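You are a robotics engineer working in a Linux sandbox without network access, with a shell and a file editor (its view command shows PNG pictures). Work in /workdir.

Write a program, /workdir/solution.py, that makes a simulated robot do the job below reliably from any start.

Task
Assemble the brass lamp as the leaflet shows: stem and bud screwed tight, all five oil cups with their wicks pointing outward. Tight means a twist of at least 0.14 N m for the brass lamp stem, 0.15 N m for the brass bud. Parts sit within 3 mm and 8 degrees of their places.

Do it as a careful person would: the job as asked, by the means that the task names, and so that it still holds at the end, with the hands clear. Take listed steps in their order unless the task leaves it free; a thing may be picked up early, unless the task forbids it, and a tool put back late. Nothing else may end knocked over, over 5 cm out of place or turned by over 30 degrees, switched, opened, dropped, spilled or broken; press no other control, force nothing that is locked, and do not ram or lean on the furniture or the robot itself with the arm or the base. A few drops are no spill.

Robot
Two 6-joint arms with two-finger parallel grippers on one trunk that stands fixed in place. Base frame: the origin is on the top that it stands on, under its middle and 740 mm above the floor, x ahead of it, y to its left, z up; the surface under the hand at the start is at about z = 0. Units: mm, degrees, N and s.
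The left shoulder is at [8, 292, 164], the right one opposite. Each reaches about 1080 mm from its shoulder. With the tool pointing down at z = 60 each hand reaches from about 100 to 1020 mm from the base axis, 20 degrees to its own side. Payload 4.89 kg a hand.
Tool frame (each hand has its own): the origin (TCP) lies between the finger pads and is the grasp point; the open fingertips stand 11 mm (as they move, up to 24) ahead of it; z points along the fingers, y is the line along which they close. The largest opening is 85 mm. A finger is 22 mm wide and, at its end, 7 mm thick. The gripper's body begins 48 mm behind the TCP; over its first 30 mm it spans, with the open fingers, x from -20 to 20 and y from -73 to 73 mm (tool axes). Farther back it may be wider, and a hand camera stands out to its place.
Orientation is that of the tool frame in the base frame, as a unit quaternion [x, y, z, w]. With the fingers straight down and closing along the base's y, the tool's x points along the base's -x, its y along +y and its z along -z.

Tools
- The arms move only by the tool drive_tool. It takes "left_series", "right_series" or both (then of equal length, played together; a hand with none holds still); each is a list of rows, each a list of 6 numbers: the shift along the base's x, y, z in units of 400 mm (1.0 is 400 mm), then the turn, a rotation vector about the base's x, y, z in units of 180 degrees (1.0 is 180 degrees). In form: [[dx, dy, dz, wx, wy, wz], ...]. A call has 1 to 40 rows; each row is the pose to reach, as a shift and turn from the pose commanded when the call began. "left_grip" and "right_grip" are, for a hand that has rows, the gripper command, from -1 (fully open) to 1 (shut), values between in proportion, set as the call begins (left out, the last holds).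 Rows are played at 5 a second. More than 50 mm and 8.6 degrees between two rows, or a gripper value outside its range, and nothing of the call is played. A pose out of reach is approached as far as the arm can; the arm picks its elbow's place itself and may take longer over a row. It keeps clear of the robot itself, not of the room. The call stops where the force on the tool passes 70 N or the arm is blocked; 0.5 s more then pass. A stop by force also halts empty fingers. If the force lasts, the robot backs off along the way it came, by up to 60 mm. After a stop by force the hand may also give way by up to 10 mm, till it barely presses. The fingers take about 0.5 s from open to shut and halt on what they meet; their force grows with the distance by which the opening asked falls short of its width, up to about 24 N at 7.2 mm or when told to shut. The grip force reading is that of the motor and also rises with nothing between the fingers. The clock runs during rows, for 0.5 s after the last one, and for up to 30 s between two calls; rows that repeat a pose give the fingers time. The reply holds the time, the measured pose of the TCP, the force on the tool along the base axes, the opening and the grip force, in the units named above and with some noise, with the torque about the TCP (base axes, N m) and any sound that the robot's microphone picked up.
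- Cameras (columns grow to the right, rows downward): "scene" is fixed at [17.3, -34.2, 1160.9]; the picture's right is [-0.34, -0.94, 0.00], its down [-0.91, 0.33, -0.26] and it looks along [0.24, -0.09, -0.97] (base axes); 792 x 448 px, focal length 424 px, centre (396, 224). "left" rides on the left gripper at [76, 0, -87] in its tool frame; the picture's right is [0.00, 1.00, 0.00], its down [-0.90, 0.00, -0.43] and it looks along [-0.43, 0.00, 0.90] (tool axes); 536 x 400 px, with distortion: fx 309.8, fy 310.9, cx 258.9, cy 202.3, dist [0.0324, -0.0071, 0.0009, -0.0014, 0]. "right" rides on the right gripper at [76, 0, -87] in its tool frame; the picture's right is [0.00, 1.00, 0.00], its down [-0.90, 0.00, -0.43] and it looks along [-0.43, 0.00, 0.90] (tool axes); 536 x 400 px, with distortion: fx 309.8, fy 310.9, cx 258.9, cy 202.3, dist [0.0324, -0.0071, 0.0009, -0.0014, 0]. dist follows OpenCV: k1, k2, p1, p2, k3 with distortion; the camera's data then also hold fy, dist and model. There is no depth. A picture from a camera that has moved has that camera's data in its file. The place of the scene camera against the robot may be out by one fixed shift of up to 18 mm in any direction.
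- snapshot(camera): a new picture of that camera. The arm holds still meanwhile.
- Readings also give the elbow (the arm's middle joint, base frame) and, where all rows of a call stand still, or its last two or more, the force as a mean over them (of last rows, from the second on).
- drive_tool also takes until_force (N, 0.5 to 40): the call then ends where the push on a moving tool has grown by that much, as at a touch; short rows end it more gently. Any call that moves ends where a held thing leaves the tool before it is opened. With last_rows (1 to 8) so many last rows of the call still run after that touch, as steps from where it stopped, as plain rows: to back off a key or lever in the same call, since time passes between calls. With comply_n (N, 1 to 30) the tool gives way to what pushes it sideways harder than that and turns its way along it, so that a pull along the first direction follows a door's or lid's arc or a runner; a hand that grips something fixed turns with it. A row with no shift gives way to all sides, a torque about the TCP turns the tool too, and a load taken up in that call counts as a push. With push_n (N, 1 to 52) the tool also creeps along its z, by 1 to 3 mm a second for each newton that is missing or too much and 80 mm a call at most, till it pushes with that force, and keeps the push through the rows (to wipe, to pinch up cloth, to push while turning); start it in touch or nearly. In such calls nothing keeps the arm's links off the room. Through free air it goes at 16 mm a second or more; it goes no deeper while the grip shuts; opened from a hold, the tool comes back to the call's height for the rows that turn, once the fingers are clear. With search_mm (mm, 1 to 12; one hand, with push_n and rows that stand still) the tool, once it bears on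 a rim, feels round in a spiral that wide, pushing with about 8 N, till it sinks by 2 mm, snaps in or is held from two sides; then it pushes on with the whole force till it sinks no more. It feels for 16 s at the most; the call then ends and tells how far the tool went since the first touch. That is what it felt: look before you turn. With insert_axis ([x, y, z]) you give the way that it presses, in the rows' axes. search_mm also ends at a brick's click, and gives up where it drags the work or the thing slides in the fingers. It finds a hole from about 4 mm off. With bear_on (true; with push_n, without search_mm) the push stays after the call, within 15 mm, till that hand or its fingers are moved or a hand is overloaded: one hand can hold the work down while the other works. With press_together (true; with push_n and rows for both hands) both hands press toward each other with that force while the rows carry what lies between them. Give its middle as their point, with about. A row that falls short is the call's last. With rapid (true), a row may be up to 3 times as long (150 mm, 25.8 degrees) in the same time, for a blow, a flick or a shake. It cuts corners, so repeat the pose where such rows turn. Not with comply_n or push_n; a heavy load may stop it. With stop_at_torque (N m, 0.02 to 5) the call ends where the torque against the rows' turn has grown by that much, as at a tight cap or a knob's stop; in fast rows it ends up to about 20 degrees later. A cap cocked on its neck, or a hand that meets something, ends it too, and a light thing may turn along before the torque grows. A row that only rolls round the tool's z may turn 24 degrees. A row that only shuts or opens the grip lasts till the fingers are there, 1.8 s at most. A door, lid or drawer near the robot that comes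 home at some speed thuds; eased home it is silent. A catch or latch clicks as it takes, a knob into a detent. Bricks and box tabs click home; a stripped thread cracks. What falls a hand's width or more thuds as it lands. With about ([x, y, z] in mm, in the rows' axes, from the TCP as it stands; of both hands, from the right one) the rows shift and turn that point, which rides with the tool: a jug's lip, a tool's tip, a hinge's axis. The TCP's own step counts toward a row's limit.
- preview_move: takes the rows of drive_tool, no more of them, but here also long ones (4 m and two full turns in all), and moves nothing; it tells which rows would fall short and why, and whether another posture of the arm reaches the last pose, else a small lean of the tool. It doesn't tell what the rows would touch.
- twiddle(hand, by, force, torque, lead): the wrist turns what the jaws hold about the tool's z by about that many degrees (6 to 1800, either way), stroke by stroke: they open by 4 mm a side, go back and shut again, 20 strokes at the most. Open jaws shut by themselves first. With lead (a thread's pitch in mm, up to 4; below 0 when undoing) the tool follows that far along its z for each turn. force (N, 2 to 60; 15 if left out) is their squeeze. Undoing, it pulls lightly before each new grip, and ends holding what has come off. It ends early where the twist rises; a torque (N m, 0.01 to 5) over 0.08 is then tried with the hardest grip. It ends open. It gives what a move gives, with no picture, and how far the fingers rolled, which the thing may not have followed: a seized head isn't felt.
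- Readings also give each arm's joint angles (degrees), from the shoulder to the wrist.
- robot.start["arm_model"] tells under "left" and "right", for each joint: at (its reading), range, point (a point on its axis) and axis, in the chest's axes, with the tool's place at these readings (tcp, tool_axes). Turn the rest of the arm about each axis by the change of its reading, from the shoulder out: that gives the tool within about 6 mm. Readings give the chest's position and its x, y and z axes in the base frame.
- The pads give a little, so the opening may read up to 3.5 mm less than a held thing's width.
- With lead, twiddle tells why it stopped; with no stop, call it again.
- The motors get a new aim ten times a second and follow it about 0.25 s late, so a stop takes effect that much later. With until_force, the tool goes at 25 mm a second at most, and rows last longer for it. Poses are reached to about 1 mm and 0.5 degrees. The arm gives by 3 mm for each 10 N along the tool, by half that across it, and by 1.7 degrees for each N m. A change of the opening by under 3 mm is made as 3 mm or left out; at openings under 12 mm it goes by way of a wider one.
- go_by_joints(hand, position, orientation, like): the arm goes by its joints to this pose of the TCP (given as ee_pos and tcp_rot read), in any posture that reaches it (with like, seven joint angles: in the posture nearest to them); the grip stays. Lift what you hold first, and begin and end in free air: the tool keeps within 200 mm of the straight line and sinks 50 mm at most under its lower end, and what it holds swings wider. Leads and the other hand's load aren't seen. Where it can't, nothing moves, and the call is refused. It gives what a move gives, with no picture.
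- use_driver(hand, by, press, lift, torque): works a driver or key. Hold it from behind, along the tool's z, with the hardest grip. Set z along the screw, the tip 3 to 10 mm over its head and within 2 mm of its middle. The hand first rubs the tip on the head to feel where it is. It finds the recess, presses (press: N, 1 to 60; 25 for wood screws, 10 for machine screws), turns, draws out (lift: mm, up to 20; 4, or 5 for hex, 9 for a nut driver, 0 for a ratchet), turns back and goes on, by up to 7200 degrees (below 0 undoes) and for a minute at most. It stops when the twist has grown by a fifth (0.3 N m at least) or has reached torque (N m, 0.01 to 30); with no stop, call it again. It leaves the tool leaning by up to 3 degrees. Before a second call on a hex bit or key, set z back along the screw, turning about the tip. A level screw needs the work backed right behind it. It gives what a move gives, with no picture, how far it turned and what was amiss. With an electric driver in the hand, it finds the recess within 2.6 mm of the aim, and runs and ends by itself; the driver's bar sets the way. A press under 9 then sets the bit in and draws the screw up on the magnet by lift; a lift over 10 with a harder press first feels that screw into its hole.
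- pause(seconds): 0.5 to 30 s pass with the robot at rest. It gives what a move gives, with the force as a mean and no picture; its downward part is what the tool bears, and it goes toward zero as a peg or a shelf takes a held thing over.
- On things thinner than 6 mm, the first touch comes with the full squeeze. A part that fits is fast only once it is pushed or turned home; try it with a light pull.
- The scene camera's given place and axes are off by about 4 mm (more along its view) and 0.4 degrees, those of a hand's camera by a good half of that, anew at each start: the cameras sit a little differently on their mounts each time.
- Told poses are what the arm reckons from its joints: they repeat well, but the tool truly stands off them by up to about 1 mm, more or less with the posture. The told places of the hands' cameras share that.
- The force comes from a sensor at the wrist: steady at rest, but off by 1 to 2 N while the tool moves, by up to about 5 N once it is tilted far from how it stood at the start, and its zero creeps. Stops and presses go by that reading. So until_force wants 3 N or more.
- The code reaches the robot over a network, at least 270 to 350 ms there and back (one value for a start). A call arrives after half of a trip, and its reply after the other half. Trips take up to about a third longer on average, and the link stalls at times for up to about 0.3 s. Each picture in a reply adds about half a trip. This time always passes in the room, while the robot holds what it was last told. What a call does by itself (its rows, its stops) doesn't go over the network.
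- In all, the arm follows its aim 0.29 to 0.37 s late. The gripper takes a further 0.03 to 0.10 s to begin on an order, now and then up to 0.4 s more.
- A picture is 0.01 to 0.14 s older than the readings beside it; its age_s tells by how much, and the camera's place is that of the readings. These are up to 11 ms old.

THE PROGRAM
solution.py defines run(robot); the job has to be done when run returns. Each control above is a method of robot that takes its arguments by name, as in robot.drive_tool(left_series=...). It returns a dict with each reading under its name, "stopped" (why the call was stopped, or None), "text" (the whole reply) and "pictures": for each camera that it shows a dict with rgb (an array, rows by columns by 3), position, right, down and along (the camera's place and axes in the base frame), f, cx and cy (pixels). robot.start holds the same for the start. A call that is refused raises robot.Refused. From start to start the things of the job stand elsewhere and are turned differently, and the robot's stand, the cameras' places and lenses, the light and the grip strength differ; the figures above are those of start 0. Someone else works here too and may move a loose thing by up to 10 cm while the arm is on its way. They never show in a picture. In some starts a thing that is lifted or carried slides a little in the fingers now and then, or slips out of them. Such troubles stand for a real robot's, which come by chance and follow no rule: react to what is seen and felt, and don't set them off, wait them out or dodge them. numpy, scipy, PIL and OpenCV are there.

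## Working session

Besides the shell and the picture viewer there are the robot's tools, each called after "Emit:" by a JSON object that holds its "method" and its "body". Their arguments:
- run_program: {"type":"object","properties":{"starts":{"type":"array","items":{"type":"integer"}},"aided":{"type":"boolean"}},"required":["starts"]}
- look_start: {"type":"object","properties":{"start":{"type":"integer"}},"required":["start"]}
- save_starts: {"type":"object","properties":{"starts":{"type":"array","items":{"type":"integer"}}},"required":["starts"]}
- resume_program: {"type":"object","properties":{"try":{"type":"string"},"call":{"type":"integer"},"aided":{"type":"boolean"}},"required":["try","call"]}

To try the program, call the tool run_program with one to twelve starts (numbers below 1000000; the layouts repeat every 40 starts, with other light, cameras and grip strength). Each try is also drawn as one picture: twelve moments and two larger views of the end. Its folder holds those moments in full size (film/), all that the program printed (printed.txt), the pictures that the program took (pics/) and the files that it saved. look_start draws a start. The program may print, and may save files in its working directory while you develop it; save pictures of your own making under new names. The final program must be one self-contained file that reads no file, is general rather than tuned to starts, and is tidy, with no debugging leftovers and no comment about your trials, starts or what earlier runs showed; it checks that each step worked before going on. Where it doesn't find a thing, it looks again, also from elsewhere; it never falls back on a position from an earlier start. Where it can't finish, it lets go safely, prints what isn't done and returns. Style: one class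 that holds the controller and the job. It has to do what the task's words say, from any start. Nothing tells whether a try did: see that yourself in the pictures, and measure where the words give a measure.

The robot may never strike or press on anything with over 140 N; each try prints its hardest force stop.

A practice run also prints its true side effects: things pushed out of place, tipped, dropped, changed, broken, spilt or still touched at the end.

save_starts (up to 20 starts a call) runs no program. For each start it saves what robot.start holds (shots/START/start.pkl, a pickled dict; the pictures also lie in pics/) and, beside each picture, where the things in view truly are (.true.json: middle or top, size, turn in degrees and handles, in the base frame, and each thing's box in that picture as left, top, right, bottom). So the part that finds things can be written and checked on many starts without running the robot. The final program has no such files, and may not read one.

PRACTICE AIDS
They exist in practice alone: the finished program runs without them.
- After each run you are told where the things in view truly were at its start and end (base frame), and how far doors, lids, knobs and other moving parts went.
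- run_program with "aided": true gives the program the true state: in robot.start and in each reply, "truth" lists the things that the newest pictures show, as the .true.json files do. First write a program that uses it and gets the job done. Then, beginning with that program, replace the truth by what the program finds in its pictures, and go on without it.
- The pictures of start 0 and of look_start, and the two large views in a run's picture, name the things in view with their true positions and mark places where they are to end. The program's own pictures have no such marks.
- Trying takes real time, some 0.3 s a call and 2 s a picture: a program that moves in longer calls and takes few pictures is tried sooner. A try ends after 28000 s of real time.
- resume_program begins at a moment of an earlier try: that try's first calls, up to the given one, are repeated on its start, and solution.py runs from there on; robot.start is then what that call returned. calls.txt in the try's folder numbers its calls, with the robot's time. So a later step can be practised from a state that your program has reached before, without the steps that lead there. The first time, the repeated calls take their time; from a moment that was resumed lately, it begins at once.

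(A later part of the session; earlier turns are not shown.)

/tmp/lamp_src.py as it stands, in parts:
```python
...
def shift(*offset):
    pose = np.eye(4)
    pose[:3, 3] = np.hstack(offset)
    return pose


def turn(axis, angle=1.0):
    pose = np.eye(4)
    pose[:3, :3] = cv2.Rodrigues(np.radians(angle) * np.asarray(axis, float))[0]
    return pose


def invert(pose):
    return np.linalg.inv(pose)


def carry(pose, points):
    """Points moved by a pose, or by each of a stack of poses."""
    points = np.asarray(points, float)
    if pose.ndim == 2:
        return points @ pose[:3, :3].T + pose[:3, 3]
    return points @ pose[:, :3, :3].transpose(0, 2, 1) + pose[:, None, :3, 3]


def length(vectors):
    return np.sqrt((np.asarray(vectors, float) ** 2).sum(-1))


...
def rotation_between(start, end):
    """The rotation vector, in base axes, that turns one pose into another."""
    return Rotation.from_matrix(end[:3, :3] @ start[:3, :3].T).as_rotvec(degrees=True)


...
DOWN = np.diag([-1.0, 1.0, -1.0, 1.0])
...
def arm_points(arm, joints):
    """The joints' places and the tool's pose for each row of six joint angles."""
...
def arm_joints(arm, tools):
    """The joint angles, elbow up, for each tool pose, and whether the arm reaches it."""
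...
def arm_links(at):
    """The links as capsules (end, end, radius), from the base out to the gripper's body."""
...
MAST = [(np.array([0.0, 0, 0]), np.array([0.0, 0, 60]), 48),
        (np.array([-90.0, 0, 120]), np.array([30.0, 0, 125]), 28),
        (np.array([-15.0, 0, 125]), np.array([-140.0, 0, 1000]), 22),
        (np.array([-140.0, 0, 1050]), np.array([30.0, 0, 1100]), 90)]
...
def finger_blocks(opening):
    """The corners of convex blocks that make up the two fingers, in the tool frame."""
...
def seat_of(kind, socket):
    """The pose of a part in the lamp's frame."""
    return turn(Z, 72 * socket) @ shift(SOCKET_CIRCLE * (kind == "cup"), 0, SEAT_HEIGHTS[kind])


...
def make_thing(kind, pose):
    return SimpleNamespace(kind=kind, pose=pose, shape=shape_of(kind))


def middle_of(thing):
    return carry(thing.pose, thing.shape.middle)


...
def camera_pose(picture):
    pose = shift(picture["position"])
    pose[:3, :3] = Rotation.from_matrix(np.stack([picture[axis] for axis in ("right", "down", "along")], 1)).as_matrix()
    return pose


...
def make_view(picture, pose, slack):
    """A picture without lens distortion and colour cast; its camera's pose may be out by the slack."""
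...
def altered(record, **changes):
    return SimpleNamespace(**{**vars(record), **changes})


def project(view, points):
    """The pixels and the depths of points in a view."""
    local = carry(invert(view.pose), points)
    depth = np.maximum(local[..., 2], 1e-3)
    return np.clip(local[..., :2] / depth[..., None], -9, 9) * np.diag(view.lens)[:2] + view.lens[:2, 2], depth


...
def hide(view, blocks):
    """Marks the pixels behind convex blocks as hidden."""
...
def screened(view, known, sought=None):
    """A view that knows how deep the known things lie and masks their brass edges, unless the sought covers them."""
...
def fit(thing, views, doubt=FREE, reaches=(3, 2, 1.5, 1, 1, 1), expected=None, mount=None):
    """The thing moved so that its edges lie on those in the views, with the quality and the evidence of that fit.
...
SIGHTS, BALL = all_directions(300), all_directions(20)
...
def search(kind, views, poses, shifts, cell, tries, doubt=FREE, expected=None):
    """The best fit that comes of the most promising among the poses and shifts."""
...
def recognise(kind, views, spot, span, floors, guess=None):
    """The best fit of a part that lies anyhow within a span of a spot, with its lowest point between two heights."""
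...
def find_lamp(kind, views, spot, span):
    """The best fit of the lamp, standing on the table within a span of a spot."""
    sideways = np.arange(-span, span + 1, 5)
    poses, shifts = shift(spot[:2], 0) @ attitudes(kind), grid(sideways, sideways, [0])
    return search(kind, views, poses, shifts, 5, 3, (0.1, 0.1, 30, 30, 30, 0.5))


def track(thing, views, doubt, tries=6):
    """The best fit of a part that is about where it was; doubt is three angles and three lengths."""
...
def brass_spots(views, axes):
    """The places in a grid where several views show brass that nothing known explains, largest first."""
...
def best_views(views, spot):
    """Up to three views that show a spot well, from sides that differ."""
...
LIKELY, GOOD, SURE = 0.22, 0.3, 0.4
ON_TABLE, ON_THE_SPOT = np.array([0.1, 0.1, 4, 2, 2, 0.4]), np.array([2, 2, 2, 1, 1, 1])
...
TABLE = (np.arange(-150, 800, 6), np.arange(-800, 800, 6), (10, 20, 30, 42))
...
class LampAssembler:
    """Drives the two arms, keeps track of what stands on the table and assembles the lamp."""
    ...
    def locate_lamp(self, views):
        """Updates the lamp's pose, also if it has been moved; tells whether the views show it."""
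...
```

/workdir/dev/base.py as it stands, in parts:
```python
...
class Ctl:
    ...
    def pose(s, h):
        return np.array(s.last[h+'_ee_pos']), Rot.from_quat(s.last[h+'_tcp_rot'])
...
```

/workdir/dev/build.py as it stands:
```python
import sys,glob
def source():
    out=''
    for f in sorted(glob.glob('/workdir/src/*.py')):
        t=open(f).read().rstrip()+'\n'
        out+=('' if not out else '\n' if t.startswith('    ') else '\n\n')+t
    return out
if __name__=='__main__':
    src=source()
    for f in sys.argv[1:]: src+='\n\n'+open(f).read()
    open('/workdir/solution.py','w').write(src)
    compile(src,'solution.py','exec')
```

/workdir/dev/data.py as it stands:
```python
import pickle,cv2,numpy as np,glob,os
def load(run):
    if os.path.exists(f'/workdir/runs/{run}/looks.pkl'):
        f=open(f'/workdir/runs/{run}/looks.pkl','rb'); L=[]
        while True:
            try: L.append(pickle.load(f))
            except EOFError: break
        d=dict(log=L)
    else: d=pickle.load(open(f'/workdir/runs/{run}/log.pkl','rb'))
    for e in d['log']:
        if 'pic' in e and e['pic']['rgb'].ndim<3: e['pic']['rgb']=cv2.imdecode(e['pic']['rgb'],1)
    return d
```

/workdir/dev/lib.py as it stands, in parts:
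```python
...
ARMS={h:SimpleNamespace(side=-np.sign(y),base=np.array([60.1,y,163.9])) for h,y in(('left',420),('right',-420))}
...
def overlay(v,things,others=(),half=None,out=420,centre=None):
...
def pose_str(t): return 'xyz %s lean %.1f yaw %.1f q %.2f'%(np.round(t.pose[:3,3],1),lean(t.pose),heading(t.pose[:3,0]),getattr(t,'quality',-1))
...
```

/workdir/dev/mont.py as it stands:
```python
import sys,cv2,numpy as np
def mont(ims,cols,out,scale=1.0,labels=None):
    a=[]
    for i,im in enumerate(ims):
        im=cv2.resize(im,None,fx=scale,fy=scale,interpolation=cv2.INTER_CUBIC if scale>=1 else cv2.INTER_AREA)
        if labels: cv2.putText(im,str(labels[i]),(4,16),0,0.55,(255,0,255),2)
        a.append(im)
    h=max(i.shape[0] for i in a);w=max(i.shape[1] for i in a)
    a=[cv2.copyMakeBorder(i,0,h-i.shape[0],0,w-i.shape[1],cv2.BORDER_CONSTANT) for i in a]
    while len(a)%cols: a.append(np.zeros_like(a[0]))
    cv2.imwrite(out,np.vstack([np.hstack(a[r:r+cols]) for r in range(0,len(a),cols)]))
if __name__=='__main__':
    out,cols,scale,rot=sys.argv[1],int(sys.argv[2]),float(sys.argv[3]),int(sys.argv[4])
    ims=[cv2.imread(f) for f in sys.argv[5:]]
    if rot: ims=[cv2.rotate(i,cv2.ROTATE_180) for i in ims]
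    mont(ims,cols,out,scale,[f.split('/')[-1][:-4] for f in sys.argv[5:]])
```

View /workdir/runs/037_start203/film.png

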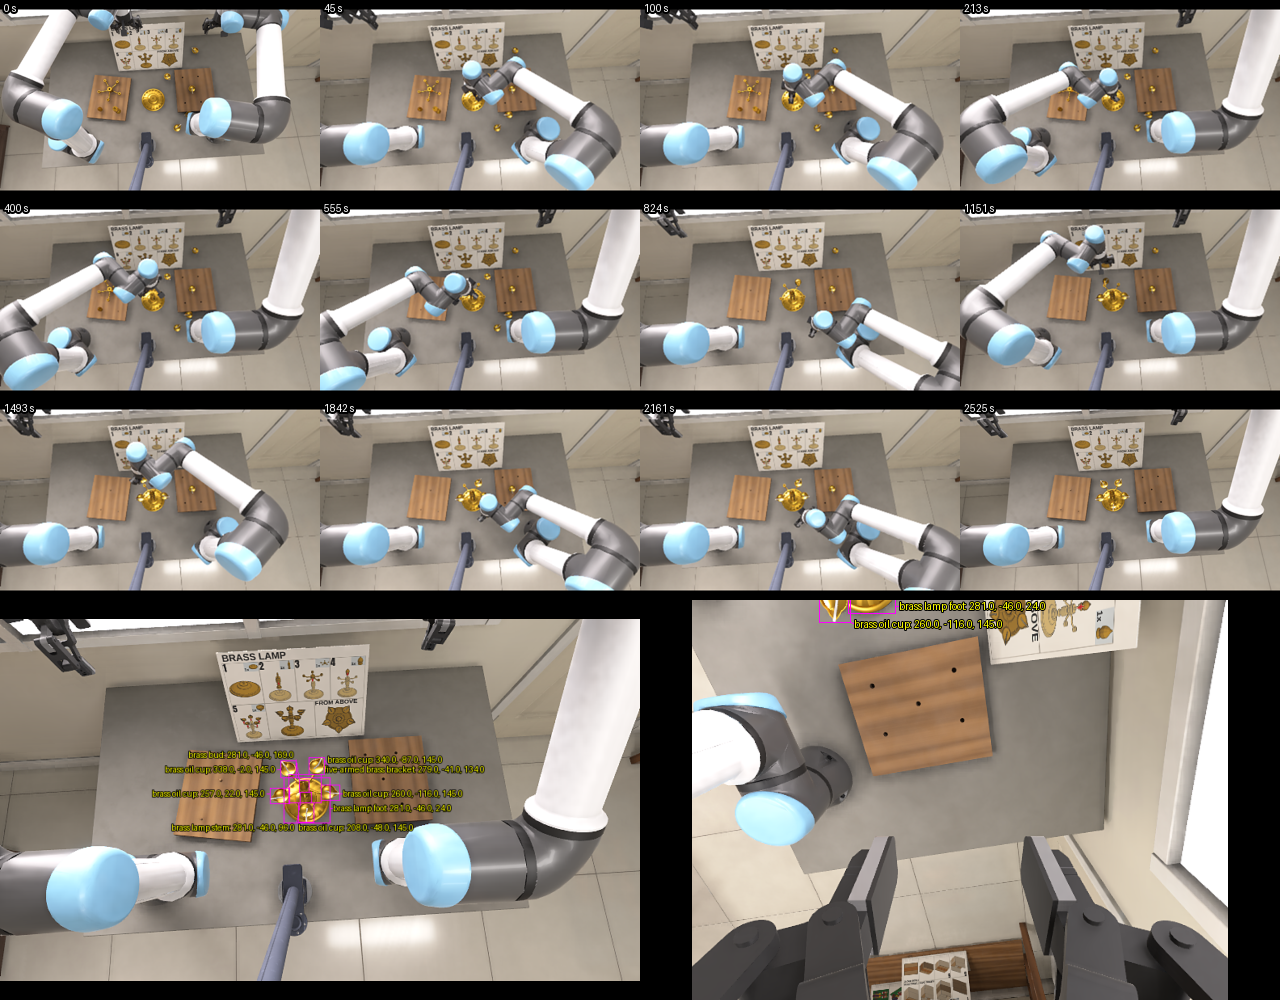

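```bash
cd /workdir && cp -r src /tmp/src_037 && ls runs/037_start203 runs/037_start203/pics | head -20; ls runs/037_start203/pics | wc -l; grep -c . runs/037_start203/calls.txt; grep twiddle runs/037_start203/calls.txt; cut -d' ' -f4- runs/037_start203/calls.txt | sort | uniq -c | sort -rn | head
```

```text
runs/037_start203:
calls.txt
film
film.png
pics
printed.txt
solution.py

runs/037_start203/pics:
000_left.json
000_left.png
000_right.json
000_right.png
000_scene.json
000_scene.png
008_left.json
008_left.png
011_left.json
011_left.png
013_left.json
396
848
95 327.4 s twiddle
96 375.7 s twiddle
97 388.0 s twiddle
178 655.4 s twiddle
179 702.8 s twiddle
180 715.2 s twiddle
    647 drive_tool
    195 snapshot
      6 twiddle
```

```bash
cd /workdir && cat > dev/sheet.py <<'EOF'
import sys,glob,cv2,numpy as np,json,re
run=sys.argv[1]; t0,t1=float(sys.argv[2]),float(sys.argv[3]); w=int(sys.argv[4]) if len(sys.argv)>4 else 200
T={int(l.split()[0]):float(l.split()[1]) for l in open(f'/workdir/runs/{run}/calls.txt')}
ims=[]
for f in sorted(glob.glob(f'/workdir/runs/{run}/pics/*.png'),key=lambda f:int(f.split('/')[-1].split('_')[0])):
    n=int(f.split('/')[-1].split('_')[0])
    if n and t0<=T.get(n,-1)<=t1:
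        im=cv2.resize(cv2.imread(f),(w,w*3//4),interpolation=cv2.INTER_AREA)
        cv2.putText(im,'%d %.0f %s'%(n,T[n],f[-9:-4].strip('_')[0]),(2,12),0,0.42,(0,0,255),1); ims.append(im)
c=2000//w
while len(ims)%c: ims.append(0*ims[0])
cv2.imwrite('/tmp/sheet.png',np.vstack([np.hstack(ims[i:i+c]) for i in range(0,len(ims),c)]));print(len(ims))
EOF
python3 dev/sheet.py 037_start203 720 1650 200
```

```text
90
```

View /tmp/sheet.png

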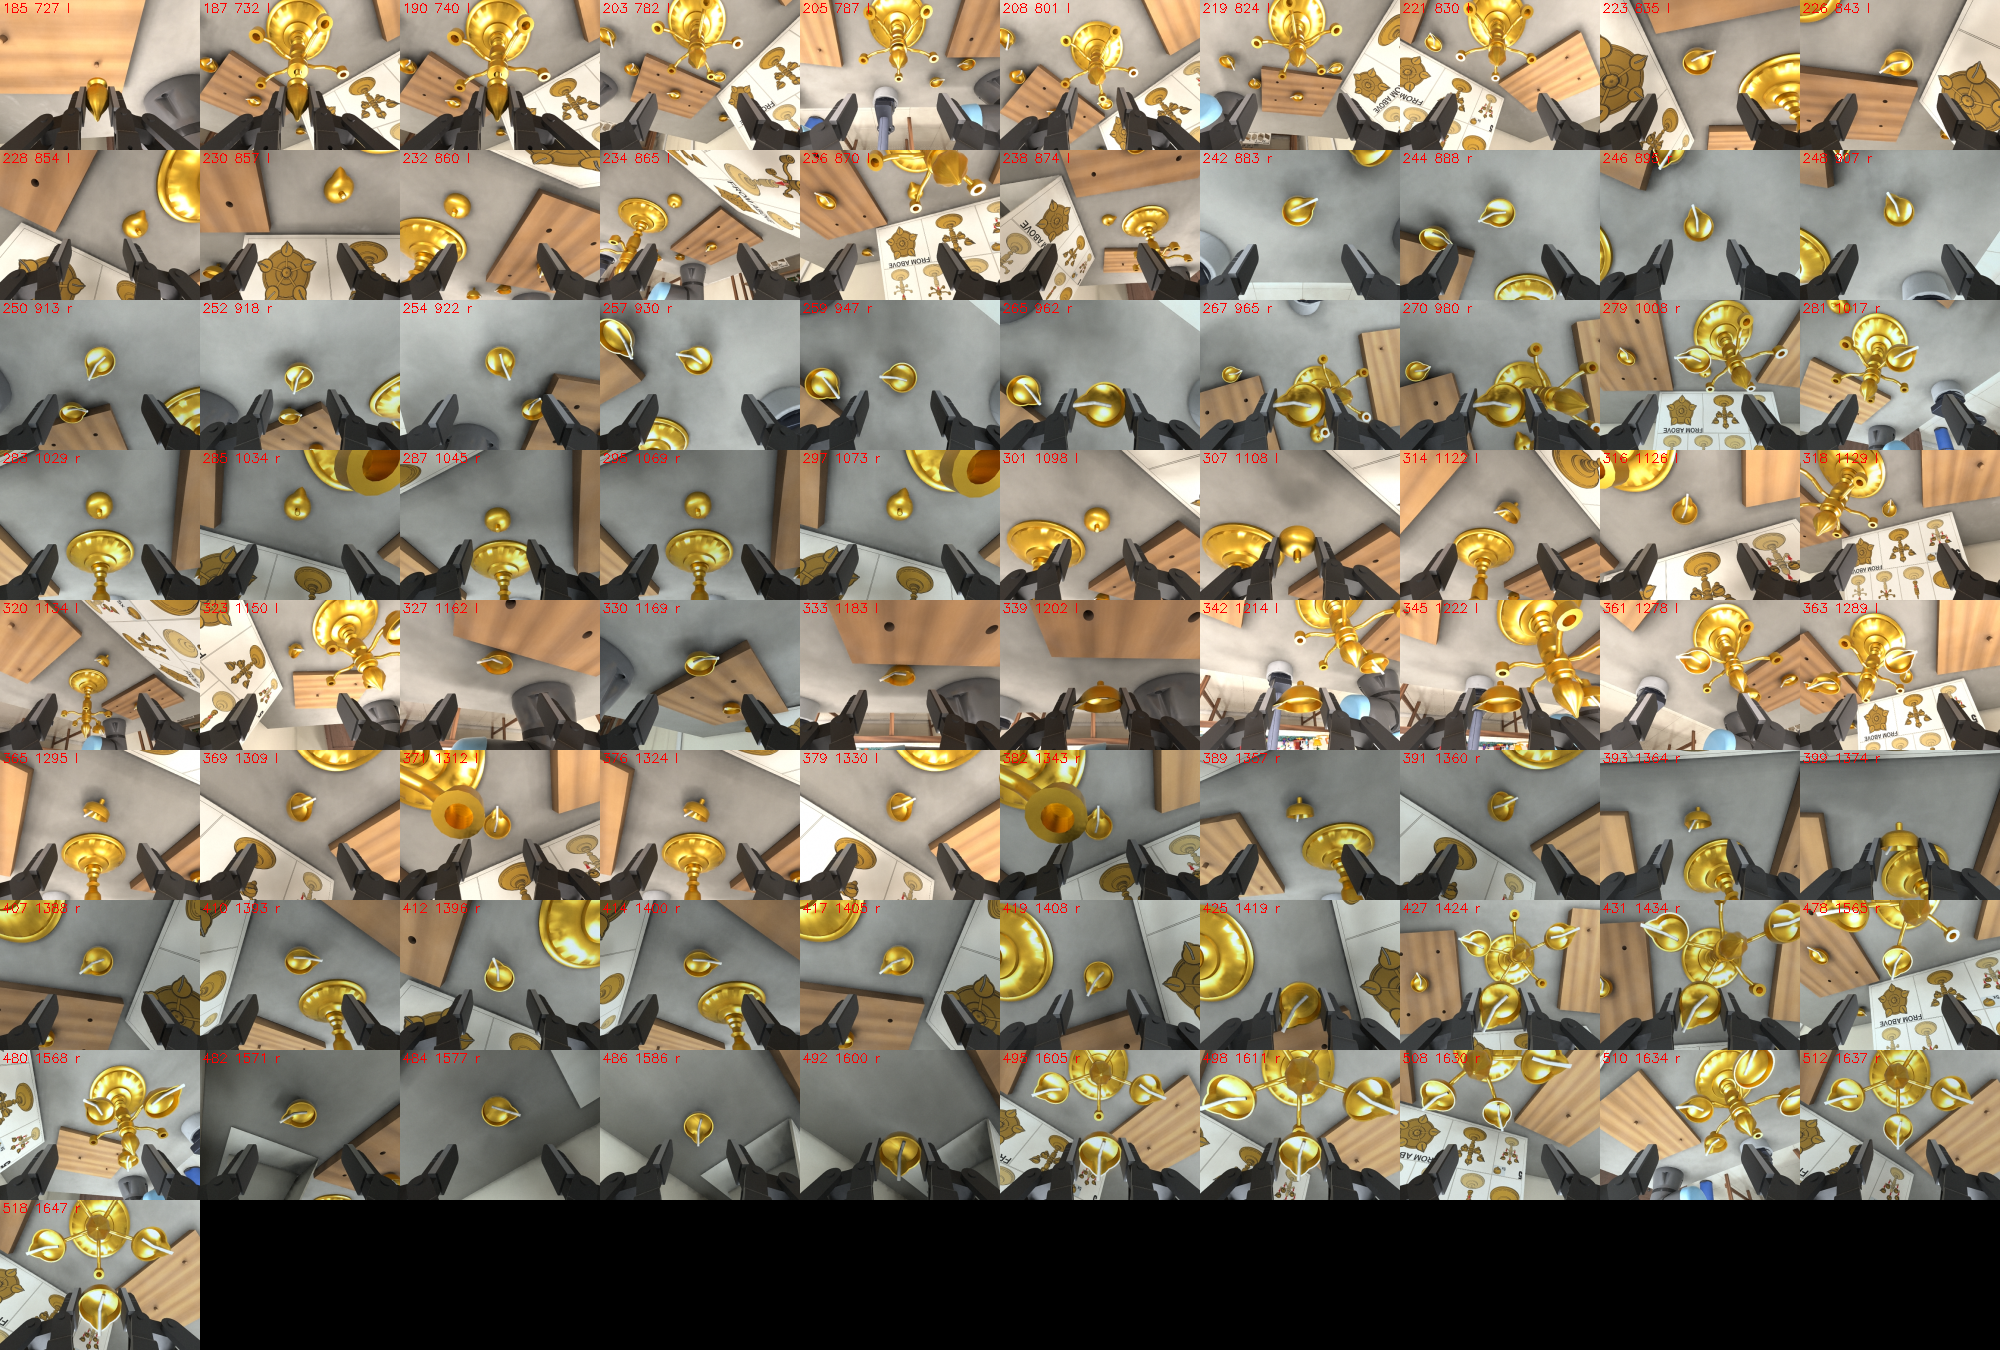

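```bash
cd /workdir && python3 dev/sheet.py 037_start203 1640 9999 200; ls runs/037_start203/pics | sort -n | tail -3; cat runs/037_start203/pics/008_left.json | head -c 600; sed -n 1,12p runs/037_start203/calls.txt
```

```text
70
902_left.png
905_left.json
905_left.png
{"position": [224.5, 127.7, 496.3], "right": [-0.8679, 0.4966, 0.0029], "down": [0.4487, 0.7816, 0.4336], "along": [0.2131, 0.3776, -0.9011], "f": 309.8, "cx": 258.9, "cy": 202.3, "fy": 310.9, "dist": [0.0324, -0.0071, 0.0009, -0.0014, 0], "model": "radial", "age_s": 0.096}1 1.4 s drive_tool
2 3.0 s drive_tool
3 6.1 s drive_tool
4 8.9 s drive_tool
5 11.6 s drive_tool
6 11.9 s snapshot
7 17.1 s drive_tool
8 17.3 s snapshot
9 21.3 s drive_tool
10 21.6 s snapshot
11 26.8 s drive_tool
12 27.1 s snapshot
```

View /tmp/sheet.png

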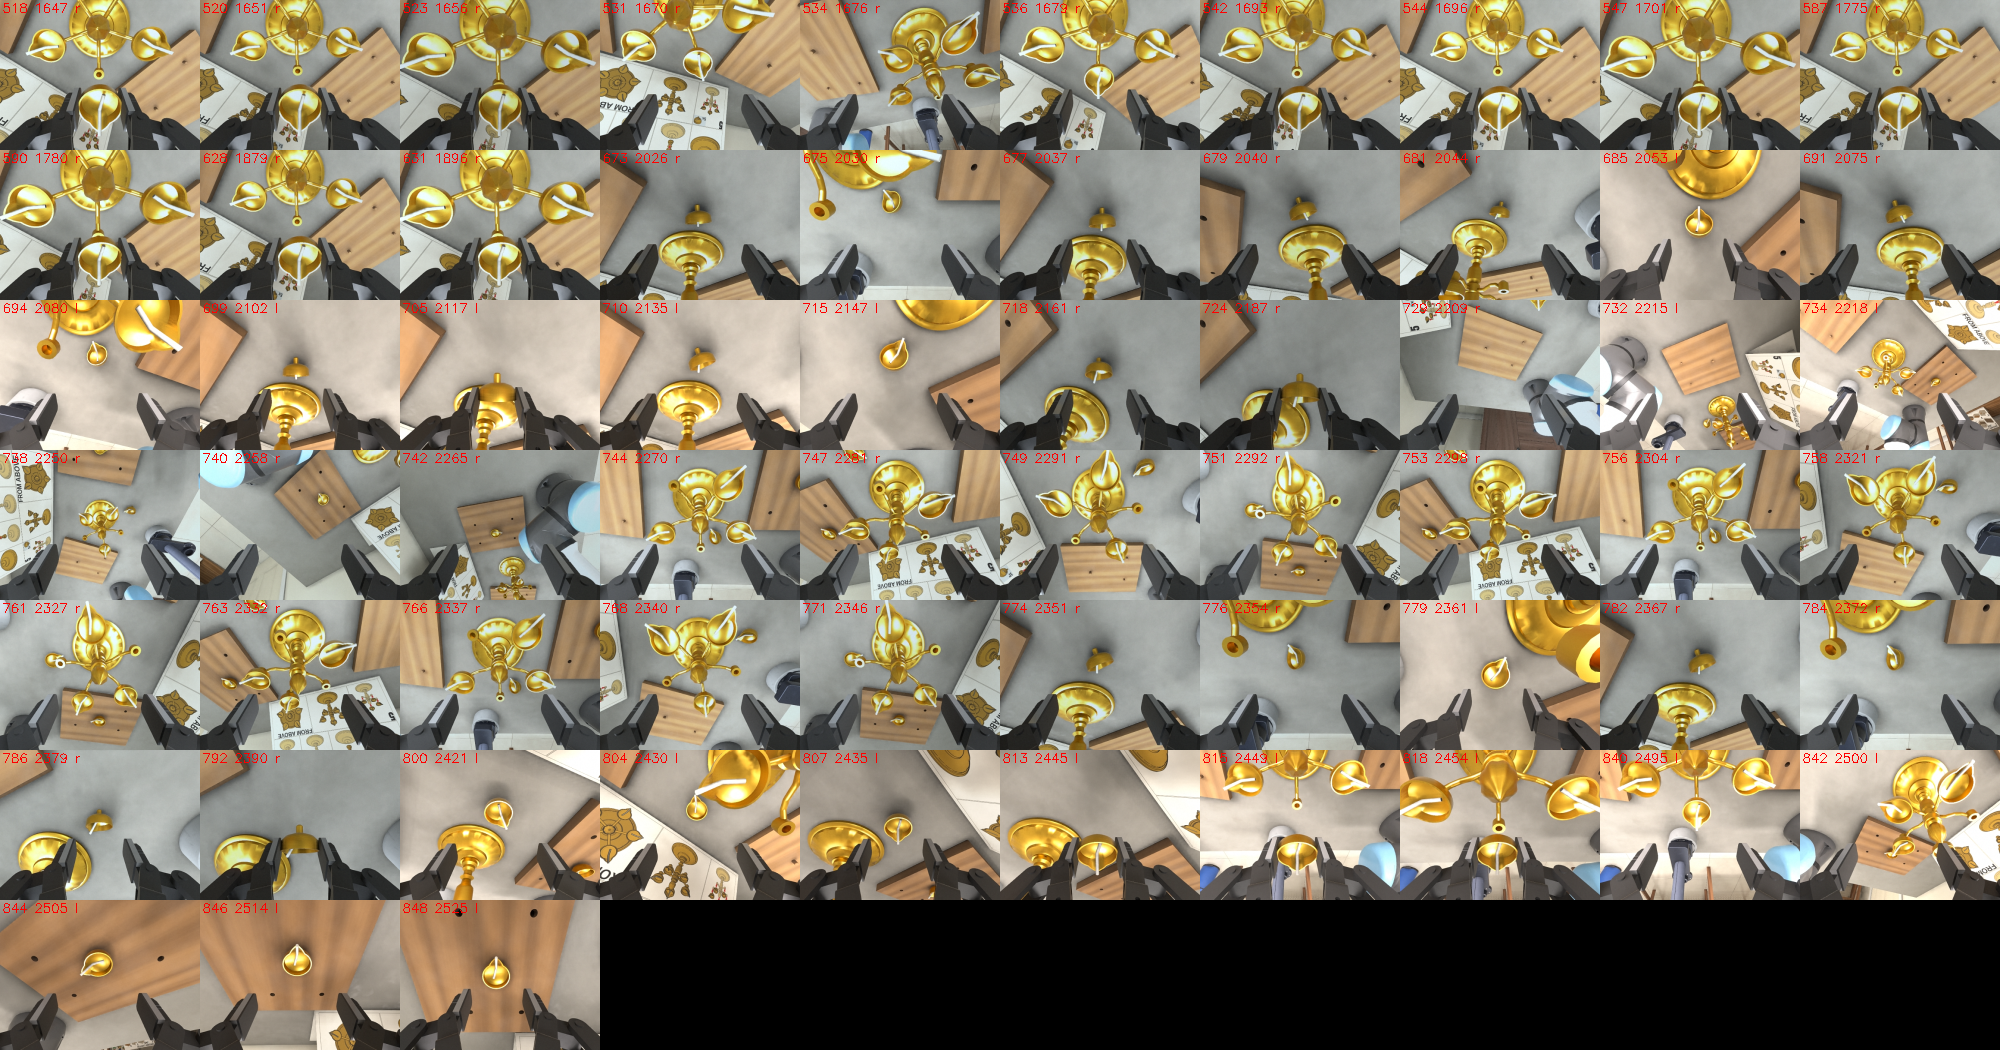

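```bash
cd /workdir && python3 - <<'EOF'
import cv2,numpy as np
ims=[cv2.imread(f'runs/037_start203/pics/{n}_right.png') for n in (486,492,498,508,510,512,518,523,531,534,536,547)]
for n,im in zip((486,492,498,508,510,512,518,523,531,534,536,547),ims): cv2.putText(im,str(n),(5,20),0,0.7,(0,0,255),2)
cv2.imwrite('/tmp/a.png',np.vstack([np.hstack(ims[i:i+4]) for i in range(0,12,4)]))
EOF
```

```text
(no output)
```

View /tmp/a.png

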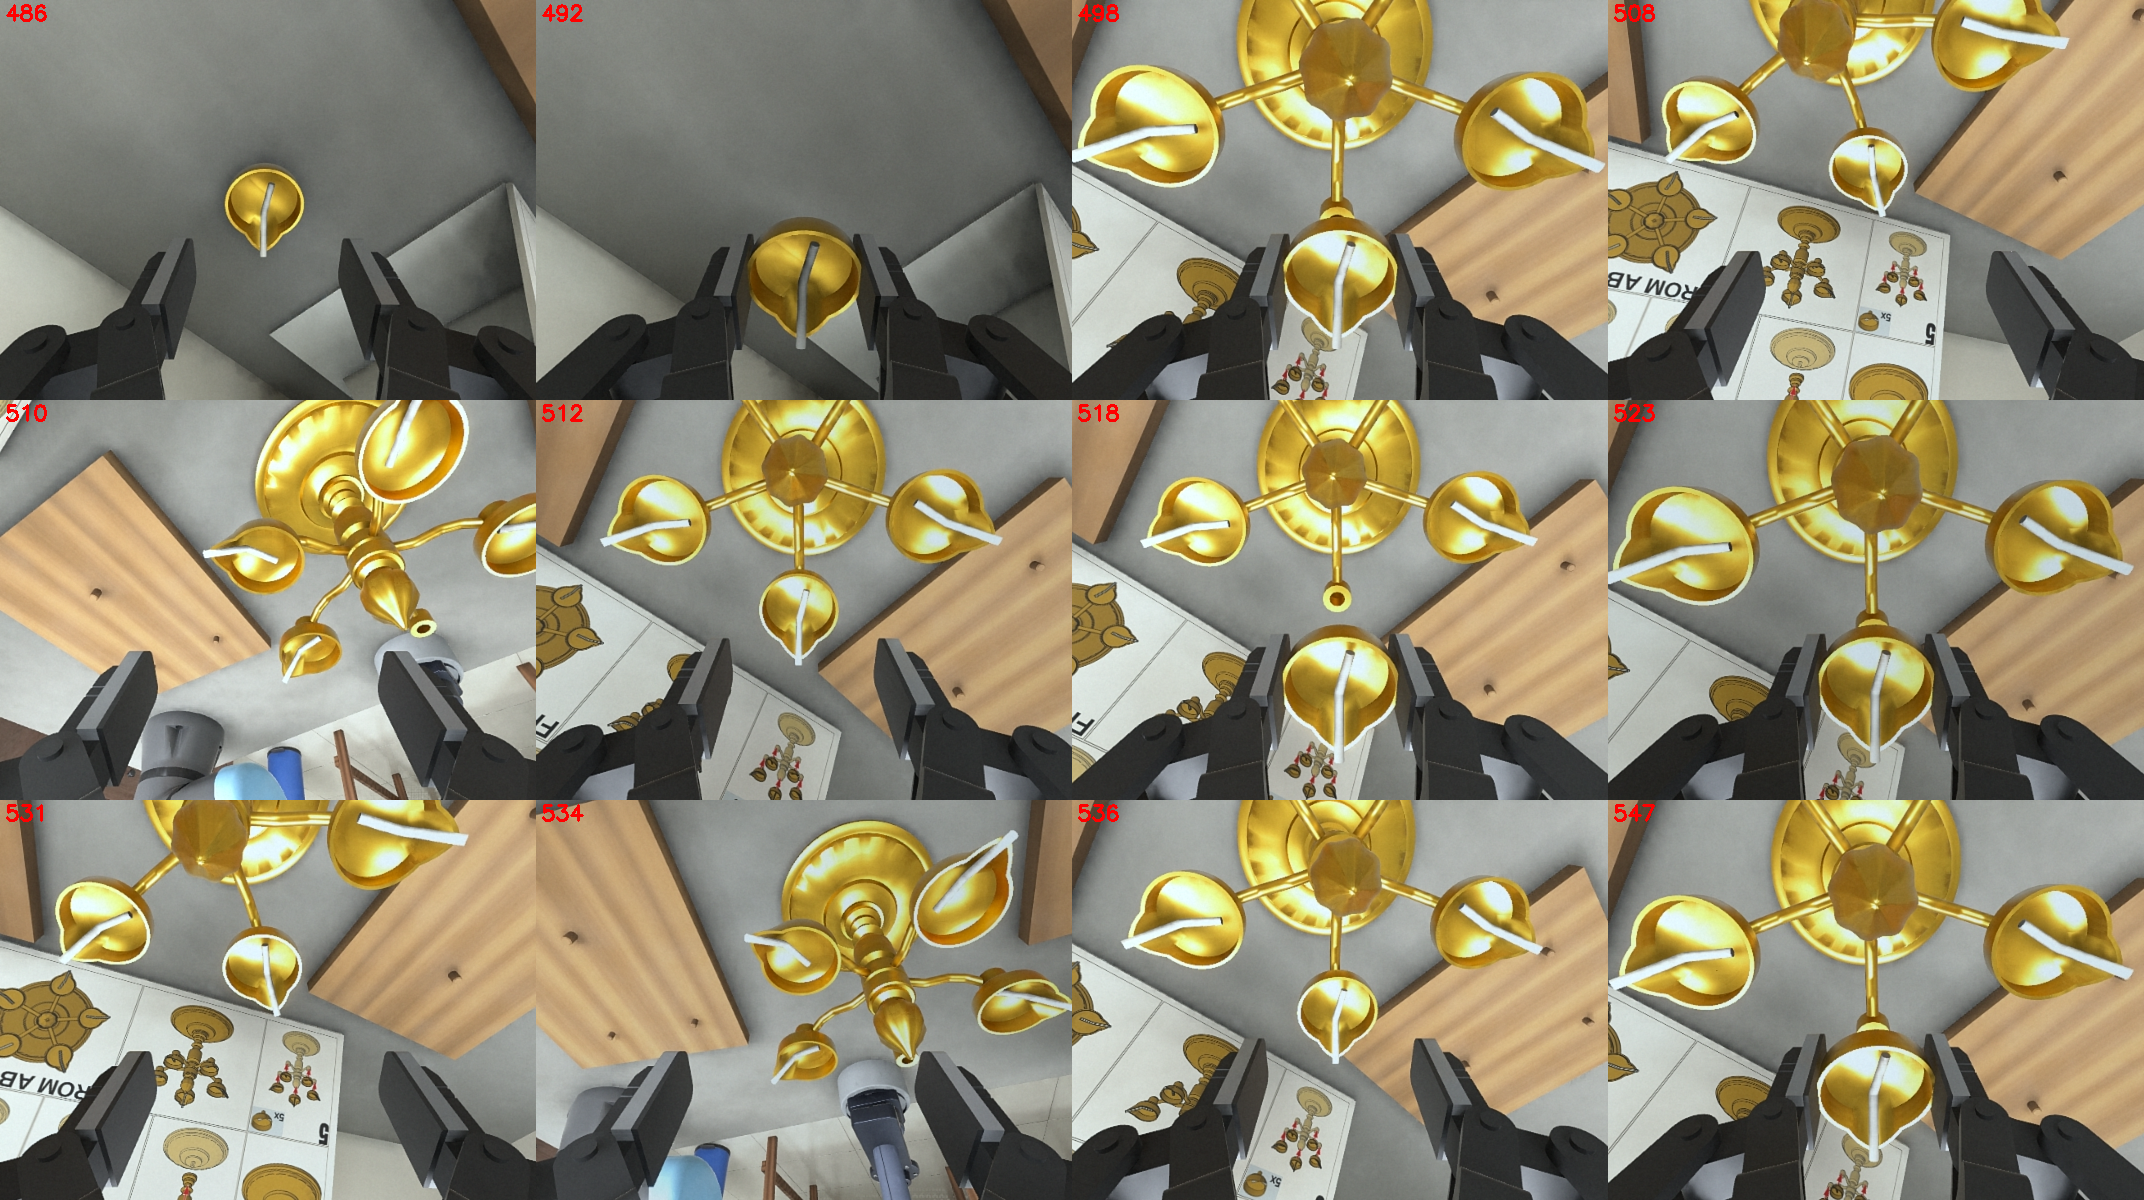

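```bash
cd /workdir && cat > dev/plain.py <<'EOF'
"""Views from the pictures of a plain run."""
exec(open('/workdir/dev/lib.py').read())
import json
def pic(run,n):
    f=glob.glob(f'/workdir/runs/{run}/pics/{n:03d}_*.png') if isinstance(n,int) else [f'/workdir/runs/{run}/pics/{n}.png']
    p=json.load(open(f[0][:-3]+'json')); p['rgb']=cv2.imread(f[0])[...,::-1].copy(); p['hand']=f[0][:-4].split('_')[-1]; return p
MOUNT=invert(DOWN)@camera_pose(dict(position=[-76,0,87],right=[0,1,0],down=[0.9026,0,0.4305],along=[0.4305,0,-0.9026]))
def pview(run,n,corr=None,opening=85):
    p=pic(run,n); v=make_view(p,camera_pose(p)@(np.eye(4) if corr is None else corr),3 if corr is None else 0.5)
    v.tool=camera_pose(p)@invert(MOUNT); v.hand=p['hand']; arm=ARMS[p['hand']]
    links=MAST+arm_links(arm_points(arm,arm_joints(arm,v.tool)[0]))[:6]
    hide(v,[carry(v.tool,b) for b in finger_blocks(opening)]+[np.vstack([a+r*BALL,b+r*BALL]) for a,b,r in links]); return v
def numbers(run): return sorted(int(f.split('/')[-1].split('_')[0]) for f in glob.glob(f'/workdir/runs/{run}/pics/*.png'))[3:]
def corrections(run,spot):
    out={}; N=numbers(run)
    for ns in (N[6:10],N[10:14]):
        views=[pview(run,n) for n in ns]; lamp=find_lamp((("foot",0),),views,np.array(spot,float),30)
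        foot=fit(lamp,[altered(v,slack=0.5) for v in views],(0.1,0.1,1,30,30,0.1),(6,5,4,3,2,2,1.5,1,1,1),shift(lamp.pose[:2,3],0),(0.2,0.2,0.2,3,3,3))
        out[views[0].hand]=foot.mount_error; print([v.hand for v in views],pose_str(foot),foot.mount_error[:3,3])
    return out
EOF
cat > /tmp/t203.py <<'EOF'
exec(open('/workdir/dev/plain.py').read())
R='037_start203'; C=corrections(R,(283,-47,0))
kind=(("foot",0),("stem",0),("bracket",0),("bud",0),("cup",0),("cup",1),("cup",3))
ims=[]
for pair in ((508,510),(531,534)):
    views=[pview(R,n,C['right']) for n in pair]
    best=max((track(make_thing(kind,shift(281,-46,0)@turn(Z,-106+72*k)),views,ON_TABLE,2) for k in range(5)),key=lambda t:t.evidence)
    print('lamp',pose_str(best)); lamp=make_thing(kind,best.pose)
    for s in (2,4):
        seat=lamp.pose@seat_of('cup',s); part=make_thing('cup',seat)
        if length(project(views[0],middle_of(part))[0]-(260,160))>70: continue
        sv=[screened(v,[lamp],part) for v in views]
        seen=recognise('cup',sv,middle_of(part),14,(118,140),part); off=invert(seat)@seen.pose
        print(s,pose_str(seen),'e %.0f'%seen.evidence,off[:3,3],rotation_between(np.eye(4),off))
        f=fit(part,sv,(0.3,0.3,8,1,1,1),expected=seat); off=invert(seat)@f.pose
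        print('  seated',pose_str(f),'e %.0f'%f.evidence,off[:3,3],rotation_between(np.eye(4),off))
        ims.append(np.hstack([overlay(v,[t]) for t in (seen,f) for v in t.views]))
cv2.imwrite('/tmp/a.png',np.vstack(ims))
EOF
python3 /tmp/t203.py
```

```text
['right', 'right', 'right', 'right'] xyz [282.3 -48.2   0. ] lean 0.1 yaw 0.0 q 0.42 [-2.43  1.6   3.89]
['right', 'right', 'right', 'right'] xyz [282.4 -48.2   0. ] lean 0.1 yaw -0.0 q 0.43 [-2.71  1.38  3.65]
lamp xyz [281.  -47.4  -0.3] lean 0.1 yaw 37.1 q 0.35
lamp xyz [281.  -47.3  -0.2] lean 0.1 yaw -106.3 q 0.36
2 xyz [334.   -6.2 129.6] lean 0.0 yaw 36.9 q 0.39 e 97 [-1.02  0.07 -0.11] [ 0.02 -0.04 -0.8 ]
  seated xyz [334.1  -6.1 129.6] lean 0.1 yaw 36.9 q 0.39 e 97 [-0.9   0.04 -0.1 ] [-0.    0.02 -0.77]
```

View /tmp/a.png

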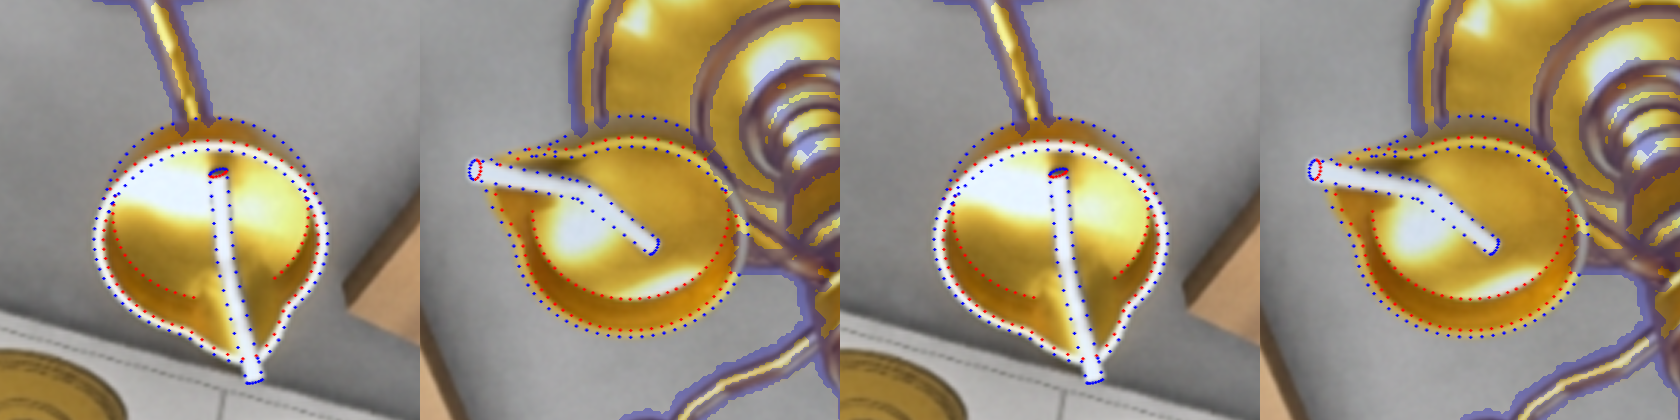

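```bash
cd /workdir && for r in runs/037_*; do echo $r $(ls $r/pics/*.png | sed 's/.*\///' | sort -n | sed -n 4,32p | sed -E 's/[0-9]+_(.).*/\1/' | tr -d '\n'); done
cat > /tmp/t203b.py <<'EOF'
exec(open('/workdir/dev/plain.py').read())
R='037_start203'; N=numbers(R)
c=LampAssembler.__new__(LampAssembler)
views=[screened(pview(R,n),[]) for n in N[:6]]
for spot in brass_spots(views,TABLE)[:3]:
    l=find_lamp((("foot",0),),best_views(views,spot),spot,50); print(spot,pose_str(l))
    if l.quality>LIKELY: c.lamp=make_thing(l.kind,l.pose); break
for k in range(4):
    views=[pview(R,n) for n in N[6+4*k:10+4*k]]
    t=track(c.lamp,views,ON_TABLE,2); print([v.hand for v in views],'track',pose_str(t))
    ok=c.locate_lamp(views); print(ok,pose_str(c.lamp))
    foot=fit(c.lamp,[altered(v,slack=0.5) for v in views],(0.1,0.1,1,30,30,0.1),(6,5,4,3,2,2,1.5,1,1,1),shift(c.lamp.pose[:2,3],0),(0.2,0.2,0.2,3,3,3))
    print('   ',pose_str(foot),foot.mount_error[:3,3],rotation_between(np.eye(4),foot.mount_error))
EOF
python3 /tmp/t203b.py
```

```text
runs/037_start200 lllllrrrrrlllllllllllllllllll
runs/037_start201 lllllrrrrrlllllllllllllllllll
runs/037_start202 lllllrrrrrlllllllllllllllllll
runs/037_start203 lllllrrrrrrrrrrrrrlllllllllll
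runs/037_start204 lllllrrrrrlllllllllllllllllll
runs/037_start205 lllllrrrrrlllllllllllllllllll
runs/037_start206 lllllrrrrrlllllllllllllllllll
[275.19 -47.81  21.95] xyz [281.4 -45.7  -0.1] lean 0.0 yaw -2.3 q 0.40
['right', 'right', 'right', 'right'] track xyz [282.  -47.7  -0.1] lean 0.0 yaw -2.3 q 0.25
True xyz [282.  -48.5   0.3] lean 0.0 yaw 0.9 q -1.00
    xyz [282.3 -48.2   0. ] lean 0.1 yaw 0.0 q 0.42 [-2.42  1.59  3.89] [ 0.14 -0.29 -0.14]
['right', 'right', 'right', 'right'] track xyz [282.6 -46.6   0.4] lean 0.0 yaw 0.9 q 0.26
True xyz [281.5 -46.6   0.1] lean 0.0 yaw 1.0 q -1.00
    xyz [282.3 -47.8   0. ] lean 0.0 yaw -0.0 q 0.36 [-2.46  1.04  3.48] [ 0.07 -0.22 -0.09]
['right', 'right', 'right', 'right'] track xyz [282.  -46.2   0.1] lean 0.0 yaw 1.0 q 0.27
True xyz [282.  -46.2   0.1] lean 0.0 yaw 1.0 q -1.00
    xyz [282.6 -46.8   0. ] lean 0.0 yaw -0.0 q 0.27 [-2.    0.71  3.12] [ 0.06 -0.12 -0.05]
['left', 'left', 'left', 'left'] track xyz [282.  -46.1  -0. ] lean 0.0 yaw 1.0 q 0.47
True xyz [282.  -46.1  -0. ] lean 0.0 yaw 1.0 q -1.00
    xyz [282. -46.  -0.] lean 0.0 yaw -0.0 q 0.47 [-0.46  2.06 -2.11] [0.19 0.09 0.05]
```

```bash
cd /workdir && grep -h " mount \[" runs/0{27,28,29,30,31,33,34,35,36}*/trace.txt | python3 -c "
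import sys,re,numpy as np
R=[]
for l in sys.stdin:
    q=float(re.search(r' q ([\d.]+)',l).group(1)); m=re.search(r'mount \[(.*?)\] \[(.*?)\]',l)
    R.append([q]+[float(x) for x in (m.group(1)+' '+m.group(2)).split()])
R=np.array(R); np.set_printoptions(precision=2,suppress=True)
print(len(R),'std',R[:,1:].std(0),'mean',R[:,1:].mean(0),'max',abs(R[:,1:]).max(0)); print('q',np.sort(R[:,0])[:15],np.median(R[:,0])); print(np.sort(np.linalg.norm(R[:,1:4],axis=1))[-12:])
print(R[np.argsort(R[:,0])[:8]])
"; ls runs/*/looks.pkl | wc -l
```

```text
112 std [1.16 1.36 2.64 0.91 0.97 0.51] mean [ 0.33  0.91 -0.5   1.24  0.13  0.05] max [3.1 4.6 7.7 3.9 2.7 1.3]
q [0.34 0.38 0.38 0.39 0.39 0.39 0.39 0.39 0.39 0.4  0.4  0.4  0.4  0.4
 0.41] 0.45
[5.08 5.35 5.37 5.66 5.67 6.01 6.21 6.46 6.77 6.94 7.1  7.92]
[[ 0.34  3.1   1.5  -1.3   0.3  -0.2  -0.3 ]
 [ 0.38  0.3   0.8  -5.3   0.9  -0.8  -0.4 ]
 [ 0.38  1.    4.6  -5.1   1.3   0.5   0.2 ]
 [ 0.39  0.8   0.8   4.8   0.5   0.1   0.  ]
 [ 0.39 -0.2  -2.6   0.9   3.6  -0.9  -0.5 ]
 [ 0.39 -0.6   1.1   2.3   0.   -0.2  -0.1 ]
 [ 0.39 -1.5  -0.    1.7   1.6   0.6   0.4 ]
 [ 0.39  1.4   0.3   1.6   2.2  -0.2  -0.2 ]]
97grep: runs/028*/trace.txt: No such file or directory
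```

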